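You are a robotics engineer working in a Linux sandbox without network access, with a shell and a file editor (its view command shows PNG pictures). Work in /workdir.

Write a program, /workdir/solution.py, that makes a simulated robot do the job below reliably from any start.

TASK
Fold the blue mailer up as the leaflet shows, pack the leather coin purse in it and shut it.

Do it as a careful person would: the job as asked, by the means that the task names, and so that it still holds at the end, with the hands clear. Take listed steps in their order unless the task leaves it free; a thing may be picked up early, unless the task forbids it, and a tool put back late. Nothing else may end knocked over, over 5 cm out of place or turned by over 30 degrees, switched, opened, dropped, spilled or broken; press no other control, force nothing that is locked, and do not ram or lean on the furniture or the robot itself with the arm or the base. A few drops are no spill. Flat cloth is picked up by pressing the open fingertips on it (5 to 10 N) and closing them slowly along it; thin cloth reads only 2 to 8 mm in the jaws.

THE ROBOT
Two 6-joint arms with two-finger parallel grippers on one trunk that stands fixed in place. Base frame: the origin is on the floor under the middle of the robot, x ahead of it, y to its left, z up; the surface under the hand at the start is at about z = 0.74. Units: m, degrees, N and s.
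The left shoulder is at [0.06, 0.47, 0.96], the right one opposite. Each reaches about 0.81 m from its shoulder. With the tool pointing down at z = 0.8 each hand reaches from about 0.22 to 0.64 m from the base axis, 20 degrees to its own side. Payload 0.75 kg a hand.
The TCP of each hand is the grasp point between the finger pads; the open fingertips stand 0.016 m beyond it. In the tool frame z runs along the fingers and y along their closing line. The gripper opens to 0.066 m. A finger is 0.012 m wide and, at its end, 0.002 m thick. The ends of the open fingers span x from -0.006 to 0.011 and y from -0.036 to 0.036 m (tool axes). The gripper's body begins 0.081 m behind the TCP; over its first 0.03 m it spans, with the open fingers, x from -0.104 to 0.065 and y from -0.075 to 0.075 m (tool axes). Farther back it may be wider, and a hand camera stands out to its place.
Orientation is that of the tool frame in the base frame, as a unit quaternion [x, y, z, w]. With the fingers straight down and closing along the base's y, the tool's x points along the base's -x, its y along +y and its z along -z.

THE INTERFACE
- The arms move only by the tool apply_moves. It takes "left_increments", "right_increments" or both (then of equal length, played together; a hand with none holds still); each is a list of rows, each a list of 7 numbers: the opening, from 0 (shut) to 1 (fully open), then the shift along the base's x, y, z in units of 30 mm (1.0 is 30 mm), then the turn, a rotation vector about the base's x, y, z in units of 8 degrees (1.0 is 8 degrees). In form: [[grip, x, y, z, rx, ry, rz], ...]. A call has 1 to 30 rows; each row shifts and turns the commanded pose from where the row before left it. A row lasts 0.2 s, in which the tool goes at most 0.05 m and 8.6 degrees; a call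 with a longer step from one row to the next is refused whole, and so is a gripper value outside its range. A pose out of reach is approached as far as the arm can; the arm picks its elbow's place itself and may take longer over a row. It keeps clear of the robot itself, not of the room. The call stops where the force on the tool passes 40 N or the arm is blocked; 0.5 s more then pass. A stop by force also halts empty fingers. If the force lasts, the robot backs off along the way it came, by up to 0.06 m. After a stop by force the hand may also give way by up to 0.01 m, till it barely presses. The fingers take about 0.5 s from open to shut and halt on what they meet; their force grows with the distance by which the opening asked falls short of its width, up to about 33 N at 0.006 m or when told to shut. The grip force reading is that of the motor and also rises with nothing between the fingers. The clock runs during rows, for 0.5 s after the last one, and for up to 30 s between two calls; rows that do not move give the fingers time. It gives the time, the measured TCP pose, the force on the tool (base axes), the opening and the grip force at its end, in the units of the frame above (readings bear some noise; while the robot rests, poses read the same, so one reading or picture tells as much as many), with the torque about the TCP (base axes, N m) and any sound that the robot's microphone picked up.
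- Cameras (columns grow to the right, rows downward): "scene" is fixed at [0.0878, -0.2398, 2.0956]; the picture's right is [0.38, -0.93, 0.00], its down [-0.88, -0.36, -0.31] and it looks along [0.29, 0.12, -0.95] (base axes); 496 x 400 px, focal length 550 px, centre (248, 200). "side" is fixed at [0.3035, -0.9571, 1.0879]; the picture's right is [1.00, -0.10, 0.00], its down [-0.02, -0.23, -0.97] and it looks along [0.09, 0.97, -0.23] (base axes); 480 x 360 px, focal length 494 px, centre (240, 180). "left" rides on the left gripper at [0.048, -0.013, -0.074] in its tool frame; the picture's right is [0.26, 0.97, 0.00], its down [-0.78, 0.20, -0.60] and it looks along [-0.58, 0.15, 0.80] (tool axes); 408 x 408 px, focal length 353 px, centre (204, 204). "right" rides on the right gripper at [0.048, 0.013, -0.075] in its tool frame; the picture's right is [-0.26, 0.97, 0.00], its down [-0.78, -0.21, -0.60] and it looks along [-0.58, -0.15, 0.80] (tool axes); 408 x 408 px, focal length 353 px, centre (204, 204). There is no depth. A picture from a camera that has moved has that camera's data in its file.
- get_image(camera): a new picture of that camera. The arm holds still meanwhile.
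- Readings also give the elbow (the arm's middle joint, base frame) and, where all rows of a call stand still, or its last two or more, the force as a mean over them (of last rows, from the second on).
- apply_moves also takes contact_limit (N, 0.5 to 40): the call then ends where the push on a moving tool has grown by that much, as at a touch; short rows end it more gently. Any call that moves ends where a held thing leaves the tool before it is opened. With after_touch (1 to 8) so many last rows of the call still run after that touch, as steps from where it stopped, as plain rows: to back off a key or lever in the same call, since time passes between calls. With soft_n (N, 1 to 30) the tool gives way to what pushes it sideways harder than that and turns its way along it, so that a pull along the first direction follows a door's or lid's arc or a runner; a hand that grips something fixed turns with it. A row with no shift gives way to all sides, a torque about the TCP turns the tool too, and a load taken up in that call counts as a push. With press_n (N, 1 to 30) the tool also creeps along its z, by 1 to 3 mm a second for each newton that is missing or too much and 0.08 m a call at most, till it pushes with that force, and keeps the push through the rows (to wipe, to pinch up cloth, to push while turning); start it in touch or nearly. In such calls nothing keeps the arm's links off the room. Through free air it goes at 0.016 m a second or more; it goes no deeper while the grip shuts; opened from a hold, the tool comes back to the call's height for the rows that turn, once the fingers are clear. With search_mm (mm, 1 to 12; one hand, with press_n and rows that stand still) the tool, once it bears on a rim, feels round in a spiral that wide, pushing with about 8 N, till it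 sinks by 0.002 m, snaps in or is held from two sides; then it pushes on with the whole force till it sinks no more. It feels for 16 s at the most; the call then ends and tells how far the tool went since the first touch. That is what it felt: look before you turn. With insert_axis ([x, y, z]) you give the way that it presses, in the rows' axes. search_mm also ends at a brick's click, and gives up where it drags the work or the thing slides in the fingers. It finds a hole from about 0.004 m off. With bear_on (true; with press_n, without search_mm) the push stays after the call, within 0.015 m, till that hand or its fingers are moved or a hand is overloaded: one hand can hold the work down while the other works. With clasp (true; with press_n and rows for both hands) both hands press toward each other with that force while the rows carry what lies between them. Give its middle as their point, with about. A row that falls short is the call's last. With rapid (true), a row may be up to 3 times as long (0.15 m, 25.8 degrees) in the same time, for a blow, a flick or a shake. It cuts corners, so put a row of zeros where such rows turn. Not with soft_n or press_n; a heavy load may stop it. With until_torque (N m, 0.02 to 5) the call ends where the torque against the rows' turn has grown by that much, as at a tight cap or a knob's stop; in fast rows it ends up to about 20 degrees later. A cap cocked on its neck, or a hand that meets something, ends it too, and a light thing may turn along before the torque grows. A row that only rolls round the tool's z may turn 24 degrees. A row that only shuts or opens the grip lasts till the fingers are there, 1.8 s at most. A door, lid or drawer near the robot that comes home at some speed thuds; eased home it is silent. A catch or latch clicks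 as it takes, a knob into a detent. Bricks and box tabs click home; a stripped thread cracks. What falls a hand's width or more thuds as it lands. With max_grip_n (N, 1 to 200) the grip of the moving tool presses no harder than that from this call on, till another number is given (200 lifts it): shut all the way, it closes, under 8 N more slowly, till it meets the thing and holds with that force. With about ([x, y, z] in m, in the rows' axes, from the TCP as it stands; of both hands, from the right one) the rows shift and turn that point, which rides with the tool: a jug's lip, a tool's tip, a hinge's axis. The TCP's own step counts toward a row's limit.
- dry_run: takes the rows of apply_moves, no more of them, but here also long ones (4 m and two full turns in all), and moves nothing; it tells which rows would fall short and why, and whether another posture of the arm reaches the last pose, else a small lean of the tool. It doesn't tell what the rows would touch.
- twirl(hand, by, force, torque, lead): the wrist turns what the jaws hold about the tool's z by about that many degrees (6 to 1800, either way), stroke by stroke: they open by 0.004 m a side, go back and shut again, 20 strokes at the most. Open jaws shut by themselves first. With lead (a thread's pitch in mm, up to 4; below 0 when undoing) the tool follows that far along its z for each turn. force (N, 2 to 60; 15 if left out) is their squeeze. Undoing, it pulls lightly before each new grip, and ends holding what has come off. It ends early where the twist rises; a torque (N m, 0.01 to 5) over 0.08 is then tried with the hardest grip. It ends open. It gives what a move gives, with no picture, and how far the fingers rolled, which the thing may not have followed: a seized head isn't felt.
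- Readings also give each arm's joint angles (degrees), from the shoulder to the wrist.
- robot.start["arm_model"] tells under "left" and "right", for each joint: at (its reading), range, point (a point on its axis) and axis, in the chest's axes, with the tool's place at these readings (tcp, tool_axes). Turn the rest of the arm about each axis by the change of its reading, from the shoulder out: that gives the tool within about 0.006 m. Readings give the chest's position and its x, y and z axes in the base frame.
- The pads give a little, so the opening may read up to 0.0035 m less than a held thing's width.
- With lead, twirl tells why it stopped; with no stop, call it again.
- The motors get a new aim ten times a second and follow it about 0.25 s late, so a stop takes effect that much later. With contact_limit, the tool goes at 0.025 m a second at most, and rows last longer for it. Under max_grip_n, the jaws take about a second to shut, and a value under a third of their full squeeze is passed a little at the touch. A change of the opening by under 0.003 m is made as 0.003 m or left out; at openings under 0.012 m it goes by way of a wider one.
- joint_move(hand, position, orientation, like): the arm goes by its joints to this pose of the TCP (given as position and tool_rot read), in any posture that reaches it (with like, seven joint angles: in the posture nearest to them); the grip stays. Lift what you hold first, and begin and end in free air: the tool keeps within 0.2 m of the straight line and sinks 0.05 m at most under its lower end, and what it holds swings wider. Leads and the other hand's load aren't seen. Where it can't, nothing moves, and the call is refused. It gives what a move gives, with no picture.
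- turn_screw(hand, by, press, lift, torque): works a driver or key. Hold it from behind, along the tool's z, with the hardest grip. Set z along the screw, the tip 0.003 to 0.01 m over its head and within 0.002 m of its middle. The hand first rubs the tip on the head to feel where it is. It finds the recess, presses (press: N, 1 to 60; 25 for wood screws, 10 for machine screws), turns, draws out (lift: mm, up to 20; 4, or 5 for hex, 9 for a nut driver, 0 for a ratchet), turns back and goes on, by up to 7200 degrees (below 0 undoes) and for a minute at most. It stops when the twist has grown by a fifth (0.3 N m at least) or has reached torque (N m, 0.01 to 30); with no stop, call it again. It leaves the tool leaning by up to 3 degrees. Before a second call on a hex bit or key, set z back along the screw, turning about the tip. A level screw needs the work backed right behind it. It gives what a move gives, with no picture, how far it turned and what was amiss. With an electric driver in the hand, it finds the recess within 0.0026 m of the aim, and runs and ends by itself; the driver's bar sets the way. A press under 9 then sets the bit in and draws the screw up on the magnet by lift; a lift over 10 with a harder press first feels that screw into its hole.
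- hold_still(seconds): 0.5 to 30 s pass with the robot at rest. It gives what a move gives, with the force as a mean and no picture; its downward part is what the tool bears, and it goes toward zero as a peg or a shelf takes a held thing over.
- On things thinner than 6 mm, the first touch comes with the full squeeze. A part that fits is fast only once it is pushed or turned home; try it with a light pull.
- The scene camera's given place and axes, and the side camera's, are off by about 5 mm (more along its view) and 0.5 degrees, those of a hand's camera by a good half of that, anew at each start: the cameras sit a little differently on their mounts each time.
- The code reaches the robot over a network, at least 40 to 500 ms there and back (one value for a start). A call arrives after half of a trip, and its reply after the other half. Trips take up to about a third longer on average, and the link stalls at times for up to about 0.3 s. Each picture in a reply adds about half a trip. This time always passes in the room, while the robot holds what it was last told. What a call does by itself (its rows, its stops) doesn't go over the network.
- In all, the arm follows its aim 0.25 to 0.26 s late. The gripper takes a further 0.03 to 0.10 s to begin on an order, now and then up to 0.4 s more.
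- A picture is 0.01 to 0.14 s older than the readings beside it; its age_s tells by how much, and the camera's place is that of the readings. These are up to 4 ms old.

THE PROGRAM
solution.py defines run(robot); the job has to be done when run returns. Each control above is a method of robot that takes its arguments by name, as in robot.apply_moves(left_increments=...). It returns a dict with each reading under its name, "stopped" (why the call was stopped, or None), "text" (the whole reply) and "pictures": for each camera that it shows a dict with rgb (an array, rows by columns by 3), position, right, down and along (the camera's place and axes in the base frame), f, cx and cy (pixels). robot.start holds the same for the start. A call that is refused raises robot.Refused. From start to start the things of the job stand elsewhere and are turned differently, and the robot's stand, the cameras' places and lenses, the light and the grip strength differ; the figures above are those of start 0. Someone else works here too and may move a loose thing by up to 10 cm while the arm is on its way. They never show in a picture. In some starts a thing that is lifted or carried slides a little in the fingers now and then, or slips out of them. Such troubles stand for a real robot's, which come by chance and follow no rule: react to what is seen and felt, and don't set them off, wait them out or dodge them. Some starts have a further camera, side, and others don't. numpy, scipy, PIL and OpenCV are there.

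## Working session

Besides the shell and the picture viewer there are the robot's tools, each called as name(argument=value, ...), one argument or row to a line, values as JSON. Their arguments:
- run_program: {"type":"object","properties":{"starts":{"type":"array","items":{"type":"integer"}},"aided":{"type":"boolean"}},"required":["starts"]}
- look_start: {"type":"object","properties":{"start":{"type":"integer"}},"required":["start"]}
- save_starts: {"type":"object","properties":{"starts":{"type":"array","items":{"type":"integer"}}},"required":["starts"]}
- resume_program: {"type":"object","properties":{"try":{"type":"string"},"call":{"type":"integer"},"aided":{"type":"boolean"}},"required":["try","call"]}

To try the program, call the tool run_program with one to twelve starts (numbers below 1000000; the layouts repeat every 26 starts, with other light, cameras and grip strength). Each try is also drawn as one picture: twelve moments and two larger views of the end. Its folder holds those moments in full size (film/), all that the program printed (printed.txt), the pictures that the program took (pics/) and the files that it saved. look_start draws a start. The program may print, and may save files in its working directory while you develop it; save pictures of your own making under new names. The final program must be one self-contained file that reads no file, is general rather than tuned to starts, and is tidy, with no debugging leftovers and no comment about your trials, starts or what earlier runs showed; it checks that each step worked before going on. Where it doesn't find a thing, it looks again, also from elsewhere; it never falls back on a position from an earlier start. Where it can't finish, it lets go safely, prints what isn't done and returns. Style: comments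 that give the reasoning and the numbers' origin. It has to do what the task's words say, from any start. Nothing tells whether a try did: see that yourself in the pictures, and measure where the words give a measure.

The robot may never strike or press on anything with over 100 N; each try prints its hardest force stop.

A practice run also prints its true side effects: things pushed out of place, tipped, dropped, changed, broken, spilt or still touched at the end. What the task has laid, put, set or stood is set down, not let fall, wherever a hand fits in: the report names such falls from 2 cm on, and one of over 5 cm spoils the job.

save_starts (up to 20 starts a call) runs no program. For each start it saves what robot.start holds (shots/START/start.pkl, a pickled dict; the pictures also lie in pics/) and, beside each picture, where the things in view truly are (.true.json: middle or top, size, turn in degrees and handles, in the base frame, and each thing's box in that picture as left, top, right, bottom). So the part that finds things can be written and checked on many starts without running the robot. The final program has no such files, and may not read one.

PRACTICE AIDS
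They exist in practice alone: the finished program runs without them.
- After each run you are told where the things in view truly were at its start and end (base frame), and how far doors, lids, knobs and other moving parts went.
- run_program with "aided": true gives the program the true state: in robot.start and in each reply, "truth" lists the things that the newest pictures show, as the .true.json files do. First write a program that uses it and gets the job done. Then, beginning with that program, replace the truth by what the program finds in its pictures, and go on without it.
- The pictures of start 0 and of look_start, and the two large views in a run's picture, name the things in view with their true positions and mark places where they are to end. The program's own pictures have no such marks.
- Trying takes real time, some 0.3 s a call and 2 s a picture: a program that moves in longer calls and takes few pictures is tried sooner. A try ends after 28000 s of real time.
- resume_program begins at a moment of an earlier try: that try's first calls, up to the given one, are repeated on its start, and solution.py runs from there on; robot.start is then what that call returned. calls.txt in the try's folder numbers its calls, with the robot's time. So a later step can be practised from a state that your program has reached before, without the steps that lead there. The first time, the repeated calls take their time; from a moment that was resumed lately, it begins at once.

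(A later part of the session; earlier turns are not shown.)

```bash
cd /workdir && ls && cat go.sh && wc -l src/* && cat src/e_steps.py
```

```text
__pycache__
an1.py
an2.py
an3.py
an4.py
an5.py
bak
cal0.py
d1.py
des.py
dry.py
e1.py
e10.py
e11.py
e12.py
e13.py
e14.py
e15.py
e16.py
e17.py
e18.py
e19.py
e2.py
e20.py
e21.py
e22.py
e23.py
e24.py
e25.py
e26.py
e3.py
e4.py
e5.py
e6.py
e7.py
e8.py
e9.py
fit0.py
geo0.py
go.sh
kin0.py
kp0.py
lib0.py
lib1.py
mont.py
o.sh
pics
rect0.py
runs
shots
solution.py
src
start0
t1.py
t2.py
t3.py
t4.py
t5.py
t6.py
t7.py
t8.py
t9.py
top.py
tr.py
v
vz.py
cat src/a_arm.py src/b_model.py src/c_vision.py src/d_moves.py src/e_steps.py src/dev.py src/dev2.py > solution.py
for a in "$@"; do echo "$a" >> solution.py; done
python3 -m py_compile solution.py
  264 src/a_arm.py
  124 src/b_model.py
  368 src/c_vision.py
  220 src/d_moves.py
   69 src/dev.py
   60 src/dev2.py
  578 src/e_steps.py
 1683 total


# ---------------------------------------------------------------- the job
PARK = np.array([500.0, -340.0])     # where the purse waits: beyond the blank, well within the right arm's reach


def rest_angle(most):
    """Card springs back: held at an angle for some seconds, a crease keeps about 0.62 of what is over 13 degrees."""
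    return 0.62 * (most - 13)


class Job(Bench):
    # -------- holding and moving the mailer
    def held_by(self, hand):
        """Taking hold shifts the mailer by a few mm; if it is much more, the hand has missed."""
        self.holder = hand
        self.note("hold", hand)
        if self.look() > 14:
            raise Failed("the mailer moved as it was taken hold of")

    def hold(self, hand, u, v, lean, roll=0, force=24):
        """Pin the card to the table with the shut fingertips. Near the robot's plate the hand leans away from it."""
        for towards in (0, -10, -20, -30):
            R = self.tilt(hand, lean, towards, roll)
            if hand_cloud(self.at(hand, u, v, 1), R, 0)[:, 0].min() > PLATE[0] + 3:
                break
        self.go(**{hand: (self.at(hand, u, v, 20), R, 0)})
        self.rig.move(step=4, **{hand: [(self.at(hand, u, v, 1),)]})
        self.arm[hand].push = -force * UP
        self.rig.move(**{hand: [self.arm[hand].goal()]})
        self.held_by(hand)

    def on_front(self, hand, gap=0, back=0.0):
        R = self.tilt(hand, 46)
        return self.at(hand, 31, -51.2, 29) - back * R[:, 2], R, gap

    def pinch_front(self, hand, force=12):
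        """Hold the box by its front wall and press it to the table."""
        self.go(**{hand: self.on_front(hand, 36, 55)})
        self.rig.move(wait=1, **{hand: [self.on_front(hand, 36)]})
        self.rig.move(wait=4, **{hand: [self.on_front(hand)]})
        self.rig.move(**{hand: [(*self.on_front(hand), -force * UP)]})
        self.held_by(hand)

    def release_front(self):
        hand, self.holder = self.holder, None
        p, R = self.arm[hand].goal()
        self.rig.move(wait=3, **{hand: [(p, R, 0, np.zeros(3)), (p, R, 36)]})
        self.rig.move(**{hand: [(p - 55 * R[:, 2],)]})

    def bring(self, x, y):
        """Square the mailer up to the robot at a place where both arms can work on it."""
        for attempt in range(4):
            if np.hypot(self.m.x - x, self.m.y - y) < 20 and abs(self.m.yaw + 90) < 6:
                return
            start = np.array([self.m.x, self.m.y, self.m.yaw])
            way = [Mailer(*pose) for pose in np.linspace(start, (x, y, -90), 6)]
            if all(self.m.fold[h + " outer"] < 12 for h in HANDS):
                self.slide(way)
            else:
                self.tow(way)
            self.m.x, self.m.y, self.m.yaw = x, y, -90
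            self.look()
        raise Failed("the mailer would not be moved")

    def slide(self, way):
        """Drag the blank with a fingertip of each hand on it, as far apart as both can reach."""
        spots = [(155, -15), (110, 10), (60, 0)] + ([(100, 160), (50, 130)] if self.m.fold["back"] < 3 else [])
        paths = {}
        for hand, arm in self.arm.items():
            for (u, v), lean in product(spots, ((8, 0), (22, 0), (36, 0), (36, 20))):
                path = [(m.at(SIDE[hand] * u, v, 0), leaning(m.yaw, hand, *lean, 90)) for m in way]
                if all(arm.reaches(p, R, 15) and clearance(self.leaflet, p + 30 * UP, R, 0) > 20 for p, R in path):
                    paths[hand] = path
                    break
            else:
                raise Failed(f"the {hand} hand does not reach the blank")
        self.go(**{h: (path[0][0] + 60 * UP, path[0][1], 0) for h, path in paths.items()})
        self.rig.move(**{h: [(path[0][0] + 11 * UP,)] for h, path in paths.items()})
        self.rig.move(step=3, **{h: path[:1] for h, path in paths.items()})
        for hand, path in paths.items():
            self.arm[hand].push = -7 * UP + 3.5 * unit(path[-1][0] - path[0][0])
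        self.rig.move(step=10, **paths)
        for hand, arm in self.arm.items():
            self.note("slid", hand)
            arm.push = np.zeros(3)
        self.rig.move(**{h: [arm.goal(), (arm.goal()[0] + 60 * UP,)] for h, arm in self.arm.items()})

    def tow(self, way):
        hand = "left" if self.m.y > 0 else "right"
        self.pinch_front(hand, 0)
        self.rig.move(step=10, **{hand: [(m.at(SIDE[hand] * 31, -51.2, 28), leaning(m.yaw, hand, 46)) for m in way[1:]]})
        self.release_front()

    # -------- the purse
    def draw_purse(self):
        """Draw a purse that lies too far for an upright hand nearer, with a fingertip on its top."""
        arm, top = self.arm["right"], np.array([*self.purse[:2], TABLE + 22])
        back = unit((arm.points[0] - top) * (1, 1, 0))
        def leant(lean):
            return axes(-sind(lean) * back - cosd(lean) * UP, back)
        lean = next((a for a in range(15, 61, 5) if arm.reaches(top + 40 * UP, leant(a), 10)), None)
        if lean is None:
            raise Failed("the purse is out of reach")
        self.go(right=(top + 40 * UP, leant(lean), 0))
        self.rig.move(step=5, right=[(top,), (top, None, 0, -6 * UP)])
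        self.rig.move(step=8, right=[(top + 75 * back, leant(lean - 12), 0, 3 * back - 6 * UP)])
        self.note("drawn", "right")
        self.rise("right", (0, 0, 0), (0, 0, 40))

    def take_purse(self):
        """Grip the purse across its width. Returns the fingertips' pose."""
        rig, arm = self.rig, self.arm["right"]
        self.find_purse()
        for attempt in range(6):
            x, y, yaw = self.purse
            p, yaw = np.array([x, y, TABLE + 10]), yaw % 180 - 180
            R = axes(-UP, (cosd(yaw), sind(yaw), 0))
            if not arm.reaches(p + 50 * UP, R):
                self.draw_purse()
                self.find_purse()
                continue
            self.go(right=(p + 50 * UP, R, OPEN))
            seen = self.spot_purse("right", p, 25)
            if seen is None or np.abs((seen[:2] - (x, y)) @ R[:2, :2] / (12, 5)).max() > 1 or abs(sind(seen[2] - yaw)) > 0.15:
                self.find_purse()
                continue
            rig.move(step=10, right=[(p,)])
            rig.move(wait=5, right=[(p, R, 41)])
            self.note("purse", "right")
            rig.slipped = False
            if self.has_purse():
                return p, R
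            rig.move(wait=2, right=[(p, R, OPEN)])
            rig.move(right=[(p + 60 * UP,)])
            self.find_purse()
        raise Failed("the purse could not be gripped")

    def has_purse(self):
        """It is 50 mm wide; empty jaws would close to the 41 mm that they are told."""
        return not self.rig.slipped and 43.5 < self.arm["right"].width < 56

    def park_purse(self):
        p, R = self.take_purse()
        down, R = np.array([*PARK, p[2]]), axes(-UP, (0, -1, 0))
        self.rig.move(right=[(p + 7 * UP,), (down + 7 * UP, R), (down,)])
        self.rig.move(wait=2, right=[(down, R, OPEN)])
        self.rig.move(right=[(down + 60 * UP,)])
        self.purse = np.array([*PARK, -90])

    def pack(self):
        rig = self.rig
        p, _ = self.take_purse()
        R = turn(np.radians(3) * self.m.frame()[0][:, 0]) @ self.tilt("right", 0)
        def stop(u, v, z, gap=41):
            return self.at("right", u, v, z), R, gap
        # The purse travels low and is lifted only beside the box, to 14 mm over its walls.
        rig.move(right=[(p + 8 * UP,), stop(185, -15, 18)])
        if not self.has_purse():
            raise Failed("the purse slipped")
        rig.move(right=[stop(165, -15, 73), stop(0, -15, 73)])
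        self.note("over", "right")
        rig.move(step=8, right=[stop(0, -8, 60), stop(0, 2, 35), stop(0, 2, 13)])
        self.note("in", "right")
        rig.move(wait=3, right=[stop(0, 2, 13, 55)])
        rig.move(step=8, right=[stop(0, 2, 35, 55), stop(0, -12, 70, 55), stop(60, -20, 100, 55)])
        self.note("out", "right")
        self.purse = np.array([self.m.x, self.m.y, self.m.yaw])

    def packed(self):
        """The floor is 158 by 98 mm and the purse 104 by 50: with its middle this near, it lies on the floor."""
        for camera in ("scene", "right"):
            seen = self.spot_purse(camera, (self.m.x, self.m.y), 90)
            if seen is not None:
                u, v = (seen[:2] - (self.m.x, self.m.y)) @ self.m.frame()[0][:2, :2]
                return abs(u) < 28 and abs(v) < 22 and abs(sind(seen[2] - self.m.yaw)) < 0.45
        return False

    # -------- front and back walls
    def scoop(self, inward, lean_to, lean, roll, gap):
        """A hand whose outer pad faces inward, tipped up by roll, and where that pad's lowest corner is."""
        along = np.cross(inward, UP)
        R = turn(np.radians(roll) * along)
        along = along * np.sign(along @ self.m.frame()[0] @ (*lean_to, 0))
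        R = R @ axes(-sind(lean) * along - cosd(lean) * UP, along)
        return R, 5 * R[:, 0] + (-gap / 2 if gap else 2) * R[:, 1] * np.sign(R[:, 1] @ inward)

    def peel(self, hand, hinge, panel, edge, inward, lean_to, lean, top, bends={}):
        """Raise a flap that lies flat, by friction: a pad is pressed against its edge and takes it up."""
        rig, arm, m = self.rig, self.arm[hand], self.m
        flat_inward = unit((*inward, 0))
        inward = m.frame()[0] @ flat_inward
        R, corner = self.scoop(inward, lean_to, lean, 5, OPEN)
        outside = m.at(*edge, -1, panel) - 5 * inward - corner
        self.loose |= {hinge, panel, *bends}
        self.go(**{hand: (outside + 25 * UP, R, OPEN)})
        rig.move(step=8, **{hand: [(outside + 8 * UP,)]})
        rig.move(step=3, **{hand: [(outside - 3 * UP,)]})
        sink = (arm.pose()[0] - outside)[2] * UP
        def stop(angle, off=0.0):
            folds = {hinge: angle, **{name: m.fold[name] + min(angle, most) for name, most in bends.items()}}
            radial = m.frame(panel, folds)[0] @ flat_inward
            return m.at(*edge, -1, panel, folds) + (1.6 - off) * radial + sink - corner, R, OPEN, (0 if off else 5) * radial
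        rig.move(step=3, **{hand: [(stop(0)[0], R, OPEN, 5 * inward - down * UP) for down in (10, 10, 8, 6, 4)]})
        self.note("engaged", hand)
        rig.move(step=5, **{hand: [stop(a) for a in [0.5, 1, 2, *np.arange(3, top + 1, 1.5)]]})
        self.note("peeled", hand)
        rig.move(**{hand: [stop(0.6 * top), stop(0.4 * top, 8)]})
        self.rise(hand, (0, 0, 25))
        m.fold[hinge] += 4

    def fold(self, hand, hinge, panel, edge, lean_to, lean, top, overlap, gap=OPEN, dwell=0, bends={}, load=0, late_roll=0):
        """Fold a flap whose edge is already off the table, with a pad that reaches under that edge."""
        rig, m = self.rig, self.m
        rest = m.fold[hinge]
        inward = -m.frame()[0] @ (*PANELS[hinge][2], 0)
        overlap = min(overlap, m.at(*edge, -1, panel)[2] - TABLE - 1)
        def stop(angle, off=0.0):
            folds = {hinge: angle, **{name: m.fold[name] + np.clip(angle - rest, 0, most) for name, most in bends.items()}}
            frame = m.frame(panel, folds)[0]
            slope = sum(folds.values())
            roll = np.interp(slope, (50, 80), (20, late_roll))
            R, corner = self.scoop(inward, lean_to, lean, roll, gap)
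            down = max(slope, 90 - roll + (0 if gap else np.degrees(np.arctan(0.47 / cosd(lean)))))
            tip = m.at(*edge, -1, panel, folds) + overlap * (cosd(down) * inward - sind(down) * UP)
            push = 0 if off else load * np.clip((angle - rest) / 12, 0, 1)
            return tip + (0.7 - off) * inward - corner, R, gap, push * unit(frame[:, 2] + 0.5 * cosd(min(slope, 90)) * inward)
        # One straight approach, 5 mm clear of the edge, lets no joint turn back just before the touch.
        under, R = stop(rest)[:2]
        beside = m.at(*edge, -1, panel) - 5 * inward - self.scoop(inward, lean_to, lean, 20, gap)[1]
        if not gap:
            under, beside = stop(rest, 6)[0], stop(rest, 6)[0] + overlap * UP
        self.loose |= {hinge, panel, *bends}
        self.go(**{hand: (beside + 15 * unit(beside - under), R, gap)})
        rig.move(step=5, **{hand: [(under,)]})
        self.note("under", hand)
        rig.move(step=12, **{hand: [stop(a) for a in np.arange(rest + 3, top, 4)] + [stop(top)]})
        self.note("folded", hand)
        if dwell:
            rig.robot.hold_still(seconds=dwell)
            self.note("folded", hand)
        back = max(rest, rest_angle(top))
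        rig.move(**{hand: [stop(a, 1) for a in np.linspace(top - 5, back, 5)] + [stop(back, 5)]})
        p, R = self.arm[hand].goal()
        rig.move(**{hand: [(p - (overlap + 25) * R[:, 2],)]})
        m.fold[hinge] = back

    def on_lid(self, folds=None, gap=0, back=0.0):
        """The left hand's pinch on the lid, across the left wing."""
        frame = self.m.frame("lid", folds)[0]
        R = axes(frame @ (sind(65), -cosd(65), 0), frame[:, 0])
        return self.m.at(-66, 158, 0, "lid", folds) - back * R[:, 2], R, gap

    def lift_lid(self):
        """Get the far end of the blank off the table, by the left wing."""
        self.hold("right", -40, -20, 42)
        for attempt in range(5):
            if self.m.at(-80, 191, -1, "left wing")[2] < TABLE + 7:
                self.peel("left", "back", "left wing", (-88, 188.9), (0.315, -0.949), (-1, 0), 30, 24, {"lid": 13})
            else:
                self.fold("left", "back", "left wing", (-83, 191.5), (-1, 0), 40, 70, 12, dwell=3, bends={"lid": 16})
            self.look()
            if self.m.fold["back"] + self.m.fold["lid"] > 25:
                break
        self.rise("right", (0, 0, 30))

    def back_wall(self):
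        self.hold("right", 119, -8, 46)
        self.fold("left", "back", "left wing", (-72, 191.5), (-1, 0), 40, 142, 26, gap=0, dwell=20, bends={"lid": 12}, late_roll=20)
        self.rise("right", (0, 0, 20))

    def crease_front(self):
        """Pin the front wall and tip the rest of the box up by the lid: the wall's edge then stays off the table."""
        rig = self.rig
        self.hold("right", 18, -76, 42, -90)
        self.loose |= {"front", "back", "lid"}
        self.go(left=self.on_lid(gap=40, back=70))
< truncated lines 357-381 >
...t", 20, -11, 42, -90)
        self.fold("left", "front", "front", (-38, -98.6), (-1, 0), 15, 76, 9, gap=40, dwell=3, load=4, late_roll=12)
        self.rise("right", (0, 0, 20))

    def front_wall(self):
        self.hold("right", 115, 5, 44)
        self.fold("left", "front", "front", (-30, -98.6), (-1, 0), 15, 140, 9, gap=0, dwell=20, load=4, late_roll=15)
        self.rise("right", (0, 0, 20))

    # -------- ears and side walls
    def ear(self, hand, wall, top=150):
        """One finger sweeps the ear round, low down, so that the wall hardly leans. From square on the
        other finger backs the wall up and the jaws squeeze the ear towards it."""
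        m, rig, s, panel = self.m, self.rig, SIDE[hand], f"{hand} {wall} ear"
        behind = 1 if wall == "back" else -1
        B = m.frame()[0]
        def stop(angle, off=0.0):
            radius, z, lean = (np.interp(angle, (70, 150), ends) for ends in ((27, 20), (10, 24), (50, 62)))
            folds = {panel: angle, wall: np.interp(angle, (60, 95), (m.fold[wall], min(90, m.fold[wall] + 5)))}
            pad = m.at(s * (84.2 + radius), behind * (50.2 + z), -1 - off, panel, folds) + 3 * s * sind(min(angle, 90)) * B[:, 0]
            gap = 44 if angle < 88 else max(12, 2.2 + radius * sind(angle) + np.interp(angle, (112, 135), (8, 0)))
            return pad + behind * gap / 2 * B[:, 1], self.tilt(hand, lean), gap
        rest = m.fold[panel]
        first, R, gap = stop(rest, 18 * cosd(min(rest, 60)))
        self.loose |= {panel, wall}
        self.go(**{hand: (first - 25 * R[:, 2], R, gap)})
        rig.move(step=8, **{hand: [(first,)] + [stop(a) for a in np.arange(rest, 86, 10)]})
        self.note("swept", hand)
        rig.move(step=8, wait=1, **{hand: [stop(a) for a in (90, 90, 105, 120, 135, top)]})
        self.note("squeezed", hand)
        rig.robot.hold_still(seconds=10)
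        self.note("squeezed", hand)
        rig.move(**{hand: [stop(a) for a in (135, 120, 105, 90, 87)] + [stop(85, 12)]})
        p, R = self.arm[hand].goal()
        rig.move(**{hand: [(p - 30 * R[:, 2],)]})
        m.fold[panel] = 90

    def ears(self, hand):
        self.pinch_front(OTHER[hand])
        for wall in ("front", "back"):
            if self.m.fold[f"{hand} {wall} ear"] < 76:
                self.ear(hand, wall)
                self.look()
        self.release_front()

    def side(self, hand):
        """Raise a side wall, roll its inner wall over the ears and pinch the tab into its slot."""
        rig, s = self.rig, SIDE[hand]
        outer, top, inner = (f"{hand} {name}" for name in ("outer", "top", "inner"))
        for attempt in range(4):
            edge = self.m.at(s * 185.5, -18, -1, inner)
            self.note("edge %.0f" % (edge[2] - TABLE))
            if edge[2] > TABLE + 6:
                break
            self.peel(hand, outer, inner, (s * 185.5, -18), (-s, 0), (0, 1), 0, 22, {top: 22, inner: 22})
            self.look()
        else:
            raise Failed("the side flap stays on the table")
        self.loose |= {outer, top, inner}
        u0, z0 = s * (edge - self.m.at(0, 0, 0)) @ self.m.frame()[0][:, 0], edge[2] - TABLE
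        def stop(finger, u, z, lean, gap):
            """The outer (1) or inner (-1) fingertip at (u, z)."""
            half = finger * gap / 2
            return self.at(hand, u - half * cosd(lean), -18, z + half * sind(lean)), self.tilt(hand, lean, 0, -84), gap
        low = max(1, z0 - 14)
        self.go(**{hand: stop(1, u0 + 10, z0 + 14, 20, 50)})
        rig.move(step=5, **{hand: [stop(1, u0 + 0.7 - 0.36 * (z0 - low), low, 20, 50)]})
        self.note("under", hand)
        rig.move(step=8, wait=10, **{hand: [stop(1, u, z, 20, 50) for u, z in ((174, 14), (162, 31), (145, 46), (122, 58), (95, 63), (72, 62))
                                            if z > low + 5]})
        self.note("up", hand)
        rig.move(**{hand: [stop(1, 120, 70, 20, 50), stop(1, 145, 110, 15, 46), stop(-1, 150, 110, 15, 46), stop(-1, 150, 64, 18, 46)]})
        self.note("behind", hand)
        def straddle(u, z, outer_z):
            return stop(-1, u, z, np.degrees(np.arctan2(z - outer_z, 86.5 - u)), np.hypot(z - outer_z, 86.5 - u))
        rig.move(step=10, **{hand: [stop(-1, 100, 66, 24, 46), straddle(48, 61, 39)]})
        self.note("over", hand)
        for part in (((47, 50, 35),), ((49, 40, 30), (54, 30, 25)), ((61, 24, 23),)):
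            rig.move(step=5, **{hand: [straddle(*p) for p in part]})
            self.note("down", hand)

    def lock(self, hand):
        """Pinch the rolled wall low down, let the light grip slide down to draw the tab into the slot's mouth,
        and press on the wall's top till the tab clicks home."""
        rig, clicks = self.rig, self.rig.clicks
        R = self.tilt(hand, 0, 0, -90)
        def stop(u, z, gap, down=0):
            return self.at(hand, u, -14, z), R, gap, -down * UP
        rig.move(step=5, **{hand: [stop(77, 15, 21)]})
        self.note("low", hand)
        rig.move(wait=3, **{hand: [stop(83, 15, 0)]})
        self.note("pinched", hand)
        rig.move(wait=2, grip=7, **{hand: [stop(83, 15, 0)]})
        self.note("light", hand)
        rig.move(step=3, wait=2, **{hand: [stop(83, 4, 0, 16)]})
        self.note("slid", hand)
        rig.move(wait=2, grip=200, **{hand: [stop(83, 6, 0), stop(83, 6, 22)]})
        self.note("open", hand)
        rig.move(wait=1, **{hand: [stop(83, 66, 22), stop(82.5, 66, 3)]})
        self.note("over", hand)
        rig.move(step=3, wait=3, **{hand: [stop(82.5, 50, 3), stop(82.5, 49, 3, 18)]})
        self.note("pressed", hand)
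        rig.move(**{hand: [stop(82.5, 75, 3)]})
        self.note("off", hand)
        self.m.fold.update({f"{hand} {name}": 90 for name in ("outer", "top", "inner")})
        return rig.clicks > clicks

    def side_wall(self, hand):
        self.pinch_front(OTHER[hand])
        self.side(hand)
        self.clicked[hand] = self.lock(hand)
        self.release_front()

    # -------- the lid
    def on_tuck(self, hand, lid, tuck, gap=0, back=0.0):
        s, folds = SIDE[hand], {"lid": lid, "tuck": tuck}
        frame = self.m.frame("tuck", folds)[0]
        R = axes(frame @ (-s * cosd(15), -sind(15), 0), frame[:, 1])
        return self.m.at(s * 54, 222, 0, "tuck", folds) - back * R[:, 2], R, gap

    def bend_by_tuck(self, hand, gap, bent, rest):
        """Take the tuck flap by its end, hold the lid and the flap at the angles bent, and let go at rest."""
        rig = self.rig
        self.pinch_front(OTHER[hand])
        start = self.m.fold["lid"], self.m.fold["tuck"]
        self.loose |= {"lid", "tuck"}
        self.go(**{hand: self.on_tuck(hand, *start, gap, 50)})
        rig.move(wait=1, **{hand: [self.on_tuck(hand, *start, gap)]})
        rig.move(wait=4, **{hand: [self.on_tuck(hand, *start)]})
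        self.note("gripped", hand)
        rig.move(step=10, **{hand: [self.on_tuck(hand, *angles) for angles in np.linspace(start, bent, 19)[1:]]})
        rig.robot.hold_still(seconds=15)
        self.note("bent", hand)
        rig.move(step=10, **{hand: [self.on_tuck(hand, *angles) for angles in np.linspace(bent, rest, 9)]})
        rig.move(wait=3, **{hand: [self.on_tuck(hand, *rest, 20)]})
        rig.move(**{hand: [self.on_tuck(hand, *rest, 20, 55)]})
        self.m.fold["lid"], self.m.fold["tuck"] = rest
        self.release_front()

    def crease_tuck(self):
        self.bend_by_tuck("right", 36, (0, 130), (0, 70))

    def open_lid(self):
        tuck = self.m.fold["tuck"]
        self.bend_by_tuck("right", 22, (-62, tuck), (-30, tuck))

    def sweep(self, hand, panel, radii, heights, leans, give, top):
        """One finger sweeps a flap round. From square on the other finger backs its wall up and the jaws
        squeeze the flap towards it."""
        m, rig, s = self.m, self.rig, SIDE[hand]
        wall, (crease, _), _, _ = PANELS[panel]
        up, rest = PANELS[wall][2][1], m.fold[panel]
        def stop(angle, off=0.0):
            r = np.interp(angle, (70, 115, top), radii)
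            v, lean = (np.interp(angle, (70, 150), ends) for ends in (heights, leans))
            folds = {panel: angle, wall: min(90, m.fold[wall] + np.interp(angle, (0, 15, 60, 95), give))}
            frame = m.frame(wall, folds)[0]
            pad = m.at(crease + s * r, up * v, -1 - off, panel, folds) + 3 * s * sind(min(angle, 90)) * frame[:, 0]
            gap = 44 if angle < 88 else max(12, 2.2 + r * sind(angle) + np.interp(angle, (112, 135), (8, 0)))
            return pad - gap / 2 * frame[:, 2], axes(frame @ (-s * sind(lean), -up * cosd(lean), 0), s * frame[:, 0]), gap
        first, R, gap = stop(rest, 18 * cosd(min(rest, 60)))
        self.loose |= {panel, wall}
        self.go(**{hand: (first - 25 * R[:, 2], R, gap)})
        rig.move(step=8, **{hand: [(first,)] + [stop(a) for a in np.arange(rest, 46, 10)]})
        self.note("half", hand)
        rig.move(step=8, **{hand: [stop(a) for a in np.arange(55, 86, 10)]})
        self.note("swept", hand)
        rig.move(step=8, wait=1, **{hand: [stop(a) for a in (90, 90, 105, 120, 135, 150, top)]})
        self.note("squeezed", hand)
        rig.robot.hold_still(seconds=12)
        self.note("squeezed", hand)
        rig.move(**{hand: [stop(a) for a in (135, 120, 105, 90, 87)] + [stop(85, 12)]})
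        p, R = self.arm[hand].goal()
        rig.move(**{hand: [(p - 30 * R[:, 2],)]})
        m.fold[panel] = 90

    def wing(self, hand):
        self.pinch_front(OTHER[hand])
        self.sweep(hand, hand + " wing", (29, 27, 42), (139, 156), (62, 72), (0, 12, 8, 2), 160)
        self.release_front()

    def hold_rim(self, force=16):
        R = self.tilt("left", 29)
        self.go(left=(self.at("left", 88, -28, 68), R, 0))
        self.rig.move(step=4, left=[(self.at("left", 88, -28, 49),)])
        self.rig.move(left=[(self.at("left", 88, -28, 49), R, 0, -force * UP)])
        self.held_by("left")

    def shut(self):
        self.hold_rim()
        self.loose |= {"lid", "tuck"}
        m, rig = self.m, self.rig
        B = m.frame()[0]
        def jaws(rear, roll, gap, down=0.0):
            tip = turn(np.radians(roll) * B[:, 0])
            return rear + tip @ (4 * UP - gap / 2 * B[:, 1]), tip @ self.tilt("right", 58), gap, -down * UP
        def push(lid, gap, off=0.0, down=0.0):
            """The rear fingertip lies on the lid, 22 mm behind the tuck's crease."""
            slope = max(lid, 0)
            return jaws(m.at(25, 198.4, -1 - off, "lid", {"lid": lid}) + 22 * B @ (0, sind(slope), -cosd(slope)), 0, gap, down)
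        def corner(lid, tuck):
            """The front fingertip lies on the tuck flap, the rear one on the lid."""
            folds, roll = {"lid": lid, "tuck": tuck}, np.interp(tuck, (65, 112), (0, 15))
            front, across, normal = m.at(25, 219.4, -1, "tuck", folds), B @ (0, cosd(roll), sind(roll)), m.frame("lid", folds)[0][:, 2]
            gap = (m.at(25, 198.4, -1, "lid", folds) - front) @ normal / (across @ normal)
            return jaws(front + gap * across, roll, gap)
        rest = m.fold["lid"]
        first = push(rest, 62, 8)
        self.go(right=(first[0] - 45 * first[1][:, 2], *first[1:3]))
        rig.move(right=[first])
        for part in ((rest, 20), (25, 35), (40, 45), (50, 55)):
            rig.move(step=8, right=[push(a, 62) for a in np.linspace(*part, 4)])
            self.note("pushed", "right")
        rig.move(step=8, wait=2, right=[corner(55, a) for a in (65, 65, 80, 95, 112)])
        self.note("cornered", "right")
        rig.move(step=4, right=[corner(a, 112) for a in (60, 64, 68, 73)])
        self.note("entered", "right")
        rig.move(step=5, right=[push(74, 45), push(78, 50), push(83, 50), push(90, 50)])
        self.note("down", "right")
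        rig.move(wait=5, right=[push(90, 50, 0, 12)])
        self.note("pressed", "right")
        rig.move(step=5, wait=2, right=[push(90, 50, 30)])
        self.note("off", "right")
        self.m.fold.update(lid=90, tuck=90)
        self.rise("left", (10, 0, 25))

    # -------- the order of the work
    def steps(self):
        """(what it achieves, whether that is so, how to do it, where the mailer has to lie for it)."""
        def folded(least, *hinges):
            return lambda: all(self.m.fold[hinge] >= least for hinge in hinges)
        def locked(hand):
            return lambda: self.clicked[hand] and self.m.fold[hand + " outer"] > 82
        near, middle, front, far = self.places
        return [
            ("the purse out of the way", lambda: self.find_purse()[1] < -300, self.park_purse, None),
            ("the lid off the table", lambda: self.m.fold["back"] + self.m.fold["lid"] > 25, self.lift_lid, near),
            ("the back wall up", folded(72, "back"), self.back_wall, middle),
            ("the front wall creased", folded(9, "front"), self.crease_front, front),
            ("the front wall half up", folded(28, "front"), self.lift_front, front),
            ("the front wall up", folded(72, "front"), self.front_wall, front),
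            *[(f"the {h} ears in", folded(76, h + " front ear", h + " back ear"), partial(self.ears, h), far) for h in HANDS],
            *[(f"the {h} wall rolled and locked", locked(h), partial(self.side_wall, h), far) for h in HANDS],
            ("the tuck flap folded", folded(58, "tuck"), self.crease_tuck, far),
            *[(f"the {h} wing folded", folded(83, h + " wing"), partial(self.wing, h), far) for h in HANDS[::-1]],
            ("the lid wide open", lambda: self.m.fold["back"] + self.m.fold["lid"] < 68, self.open_lid, far),
            ("the purse packed", self.packed, self.pack, far),
            ("the lid shut", folded(85, "lid"), self.shut, far),
        ]

    def prepare(self):
        self.survey()
        # The table is known to reach as near as the blank lay. The flat blank has to be near for the left
        # hand to get behind its wing, short of the leaflet; the box farther off, clear of the robot's plate.
        edge = self.m.cloud()[:, 0].min()
        def leaflet(y, width):
            return self.leaflet[np.abs(self.leaflet[:, 1] - y) < width, 0].min(initial=np.inf)
        x = max(min(320, leaflet(40, 75) - 253), edge + 35)
        y = 40 + max(0, x - 330)
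        self.places = (x, y), (max(x, 285), y), (max(400, edge + 85), 0), (max(min(400, leaflet(0, 240) - 145), edge + 85), 0)
        self.clicked = dict.fromkeys(HANDS, False)

    def achieve(self, name, done, action, place):
        for attempt in range(4):
            if done():
                return
            try:
                if place:
                    self.bring(*place)
                action()
            except (Failed, self.rig.robot.Refused) as mishap:
                print(f"While getting {name}: {mishap}")
                self.note("MISHAP %s" % mishap)
                self.back_off()
            self.look()
        if not done():
            raise Failed(f"four attempts did not get {name}")
```

```bash
cd /workdir && cat src/d_moves.py
```

```text
# ---------------------------------------------------------------- getting about and looking
OTHER = {"left": "right", "right": "left"}


def leaning(yaw, hand, lean, towards=0.0, roll=0.0):
    """The hand leans from upright towards its own side (0) or the robot (90). Unrolled, its camera is
    on the low side; rolled by 90 it faces the robot and the fingers close along the lean."""
    s = SIDE[hand]
    d = np.array([s * cosd(towards), -sind(towards), 0])
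    R = axes(-sind(lean) * d - cosd(lean) * UP, cosd(lean) * d - sind(lean) * UP)
    return turn(UP * np.radians(yaw)) @ R @ turn(UP * np.radians(s * roll))


class Bench:
    """What is known of the table, and how to get about over it."""

    def __init__(self, robot):
        self.rig = Rig(robot)
        self.arm = self.rig.arm
        self.m = None                      # the mailer
        self.loose = set()                 # its creases that were worked since the last look
        self.purse = None                  # x, y and yaw, as last seen
        self.leaflet = np.zeros((0, 3))    # points along its foot
        self.holder = None                 # the hand that holds the mailer down
        self.scene_correction = np.eye(4)

    def at(self, hand, u, v, z):
        """A point by the mailer: u towards this hand's side, z above the table."""
        return self.m.at(SIDE[hand] * u, v, z - 1)

    def tilt(self, hand, lean, towards=0.0, roll=0.0):
        return leaning(self.m.yaw, hand, lean, towards, roll)

    def obstacles(self, hand):
        other = self.arm[OTHER[hand]]
        # The leaflet leans back by about 35 degrees; it is taken to stand steeper than that.
        clouds = [hand_cloud(*other.goal(), other.gap)] + [self.leaflet[::2] + (0.55 * z, 0, z) for z in range(0, 300, 12)]
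        if self.m:
            clouds.append(self.m.cloud())
        if self.purse is not None:
            clouds.append(block(range(-52, 53, 8), range(-24, 25, 8), [24]) @ turn(UP * np.radians(self.purse[2])).T + (*self.purse[:2], TABLE))
        return np.vstack(clouds)

    def plan(self, hand, p, R, gap):
        """The shortest of some ways to a pose on which the hand keeps clear of everything."""
        arm, cloud = self.arm[hand], self.obstacles(hand)
        q0, q1 = arm.aim + arm.offset, arm.solve(p, R)
        p0, R0 = arm.goal()
        outward = np.array([0, -SIDE[hand], 0])
        def escapes(q, tip, R):
            shifts = (-50 * R[:, 2], 60 * UP, -100 * R[:, 2], 130 * UP, 90 * outward + 40 * UP, 150 * outward + 80 * UP)
            return [(0, q)] + [(np.linalg.norm(d), arm.placed(q, tip + d)) for d in shifts]
        def leg(a, b, width):
            poses = arm.route(a, b) if a is not b else []
            return [(*pose, width) for pose in poses]
        def room(stops, at_end):
            """Near its ends a way may be as tight as those ends are."""
            return min((clearance(cloud, *stop) - min(10, *(c + 0.15 * np.linalg.norm(stop[0] - tip) - 1 for tip, c in at_end))
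                        for stop in stops), default=0)
        at_end = [(p0, clearance(cloud, p0, R0, arm.gap)), (p, clearance(cloud, p, R, gap))]
        outs = [(cost, q, leg(q0, q, arm.gap)) for cost, q in escapes(q0, p0, R0)]
        ins = [(cost, q, leg(q, q1, gap)) for cost, q in escapes(q1, p, R)]
        outs, ins = ([way for way in ways if room(way[2], at_end) >= 0] for ways in (outs, ins))
        best = (-np.inf, None)
        for out, into in sorted(((a, b) for a in outs for b in ins), key=lambda pair: pair[0][0] + pair[1][0]):
            middle = leg(out[1], into[1], gap)
            best = max(best, (room(middle, at_end), out[2] + middle + into[2]), key=lambda way: way[0])
            if best[0] >= 0:
                break
        if best[0] < -6:
            raise Failed(f"no free way for the {hand} hand")
        return best[1]

    def go(self, **goals):
        self.rig.move(step=40, **{hand: self.plan(hand, *goal) for hand, goal in goals.items()})

    def rise(self, hand, *by):
        """Stop pushing and move off by these steps: outward, towards the lid and up."""
        arm = self.arm[hand]
        arm.push = np.zeros(3)
        p = arm.goal()[0]
        self.rig.move(**{hand: [(p + self.m.frame()[0] @ (SIDE[hand] * u, v, z),) for u, v, z in by]})
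        if hand == self.holder:
            self.holder = None

    def overlook(self, hand, x, y):
        """A pose out of the way, from which the hand's camera sees this spot from the side and above."""
        return np.array([np.clip(x, 300, 450), y - SIDE[hand] * 250, TABLE + 150]), leaning(-90, hand, 8), OPEN

    def settle(self, goals):
        goals = {h: goal for h, goal in goals.items() if np.linalg.norm(goal[0] - self.arm[h].goal()[0]) > 25 or self.arm[h].gap < OPEN}
        if goals:
            self.go(**goals)
        for hand, arm in self.arm.items():
            if hand != self.holder and not arm.exact:
                self.rig.jump(hand, *arm.goal())

    def aside(self):
        self.settle({h: (np.array([330.0, -SIDE[h] * 420, TABLE + 220]), leaning(-90, h, 8), OPEN) for h in HANDS})

    def view(self, camera):
        arm = self.arm.get(camera)
        return View(self.rig.picture(camera), hand_correction(arm, arm.q, arm.offset, arm.mount) if arm else self.scene_correction)

    def look(self):
        """Withdraw the free hands and see how the mailer stands. Returns how far it has moved."""
        free = [h for h in HANDS if h != self.holder]
        x, y, _ = (self.m.at(0, -51, 0) + self.m.at(0, 198, 0, "lid")) / 2
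        self.settle({h: self.overlook(h, x - 20, y) for h in free})
        return self.update([self.view(camera) for camera in ("scene", *free)])

    def update(self, views):
        before = self.m.at(0, 0, 0)
        self.m, edges = track(self.m, views, sorted(self.loose))
        if edges < 40:
            raise Failed("the mailer is not seen where it was")
        self.loose = set()
        return np.linalg.norm(self.m.at(0, 0, 0) - before)

    def find_blank(self):
        """Find the flat blank in the scene camera's picture or, failing that, in a hand's."""
        self.aside()
        for camera in ("scene", "scene", *HANDS):
            if camera in HANDS:
                self.settle({camera: self.overlook(camera, 380, 0)})
            view = self.view(camera)
            if camera == "scene":
                self.leaflet = leaflet_foot(view)
            *pose, share = locate(view, view.card, mailer_shape(Mailer(0, 0, 0)), np.array([380.0, 0]), 330, np.arange(-270, 90, 5), 5)
            if share > 0.45:
                blank = Mailer(*pose)
                fit(blank, [view], {}, (0.01, 0.001), (5, 3, 2))
                return blank, view
        raise Failed("the mailer was not found")

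    def viewpoints(self, hand, count):
        """Poses that show the blank from postures as unlike each other as can be."""
        arm, cloud, poses, postures = self.arm[hand], self.obstacles(hand), [], []
        for lean, towards, roll, distance in product((0, 18, 36, 52), (-30, 10, 50), range(-90, 91, 45), (260, 330)):
            R = leaning(-90, hand, lean, towards, roll)
            axis = R @ CAMERA_AXIS[hand]
            p = self.m.at(0, 45, 0) - distance * axis - R @ (CAMERA[hand] - TIP)
            if axis[2] < -0.5 and p[2] > TABLE + 75 and arm.reaches(p, R, 25) and clearance(cloud, p, R, OPEN) > 23:
                poses.append((p, R, OPEN))
                postures.append(arm.solve(p, R) * (2, 2, 2, 1, 1.5, 0.7))
        apart = np.linalg.norm(np.array(postures)[:, None] - postures, axis=2)
        chosen = [int(apart.sum(1).argmax())]
        while len(chosen) < min(count, len(poses)):
            chosen.append(int(apart[chosen].min(0).argmax()))
        tour = [chosen.pop(0)]
        while chosen:
            tour.append(chosen.pop(int(apart[tour[-1], chosen].argmin())))
        return [poses[k] for k in tour]

    def survey(self):
        """Find the blank and use it as a gauge: the hands are read up to 20 mm from where they are, and
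        the folds need about 2 mm."""
        for hand, arm in self.arm.items():
            self.rig.jump(hand, *arm.pose())
        self.m, _ = self.find_blank()
        for attempt in range(3):
            before, sightings = self.m, []
            for hand, arm in self.arm.items():
                for pose in self.viewpoints(hand, 10):
                    self.go(**{hand: pose})
                    view = self.view(hand)
                    information = register(self.m, view)
                    if information is not None:
                        sightings.append((hand, arm.q.copy(), view, information))
                self.aside()
            self.m, view = self.find_blank()
            moved = np.linalg.norm(self.m.at(0, 150, 0) - before.at(0, 150, 0)) + np.linalg.norm(self.m.at(0, 0, 0) - before.at(0, 0, 0))
            if moved < 5 and all(sum(h == hand for h, *_ in sightings) >= 5 for hand in HANDS):
                break
        else:
            raise Failed("the arms could not be gauged on the blank")
        motion, misfit = adjust(self.arm, sightings, before.at(0, 0, 0))
        self.note("gauged %d %s" % (len(sightings), misfit.round(1)))
        x, y, *_ = motion @ (*before.at(0, 0, 0), 1)
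        self.m = Mailer(x, y, before.yaw + np.degrees(rotvec(motion[:3, :3])[2]))
        view = self.view("scene")
        view.place = motion @ view.place
        fit(self.m.copy(), [view], {}, (8, 0.5), (4, 3, 2, 2), (1e-3,) * 3)
        self.scene_correction = view.place @ np.linalg.inv(view.given)
        self.leaflet = leaflet_foot(view)

    def spot_purse(self, camera, near, reach):
        view = self.view(camera)
        x, y, yaw, _ = locate(view, view.orange, purse_shape, np.array(near[:2]), reach, np.arange(-180, 0, 6), 3)
        *pose, share = locate(view, view.orange, purse_shape, np.array([x, y]), 10, yaw + np.arange(-6, 7, 1.5), 1)
        self.note("purse %s %s %.2f" % (camera, np.round(pose), share))
        return np.array(pose) if share > 0.3 else None

    def find_purse(self):
        """Look where the purse was or the scene camera shows it, then all over the table."""
        hints = [self.purse, self.spot_purse("scene", (460, -130), 330)]
        for x, y in [hint[:2] for hint in hints[::-1] if hint is not None] + [(450, -150), (450, -330), (330, -250), (450, 30)]:
            self.settle({"right": self.overlook("right", x, y)})
            found = self.spot_purse("right", (x, y), 170)
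            if found is not None:
                self.purse = found
                return found
        raise Failed("the purse was not found")

    def back_off(self):
        """After a mishap: let go and draw the hands back the way their fingers point."""
        self.holder = None
        for hand, arm in self.arm.items():
            arm.forget_command()
            p, R = arm.goal()
            if p[2] > TABLE + 120 and clearance(self.obstacles(hand), p, R, arm.gap) > 23:
                continue
            gap = min(OPEN, max(arm.gap, arm.width + 12))
            for stops in ([(p + 2 * UP, R, gap)] * 3, [(p - 70 * R[:, 2] + 5 * UP,)]):
                try:
                    self.rig.move(step=10, **{hand: stops})
                except (Failed, self.rig.robot.Refused):
                    arm.forget_command()
```

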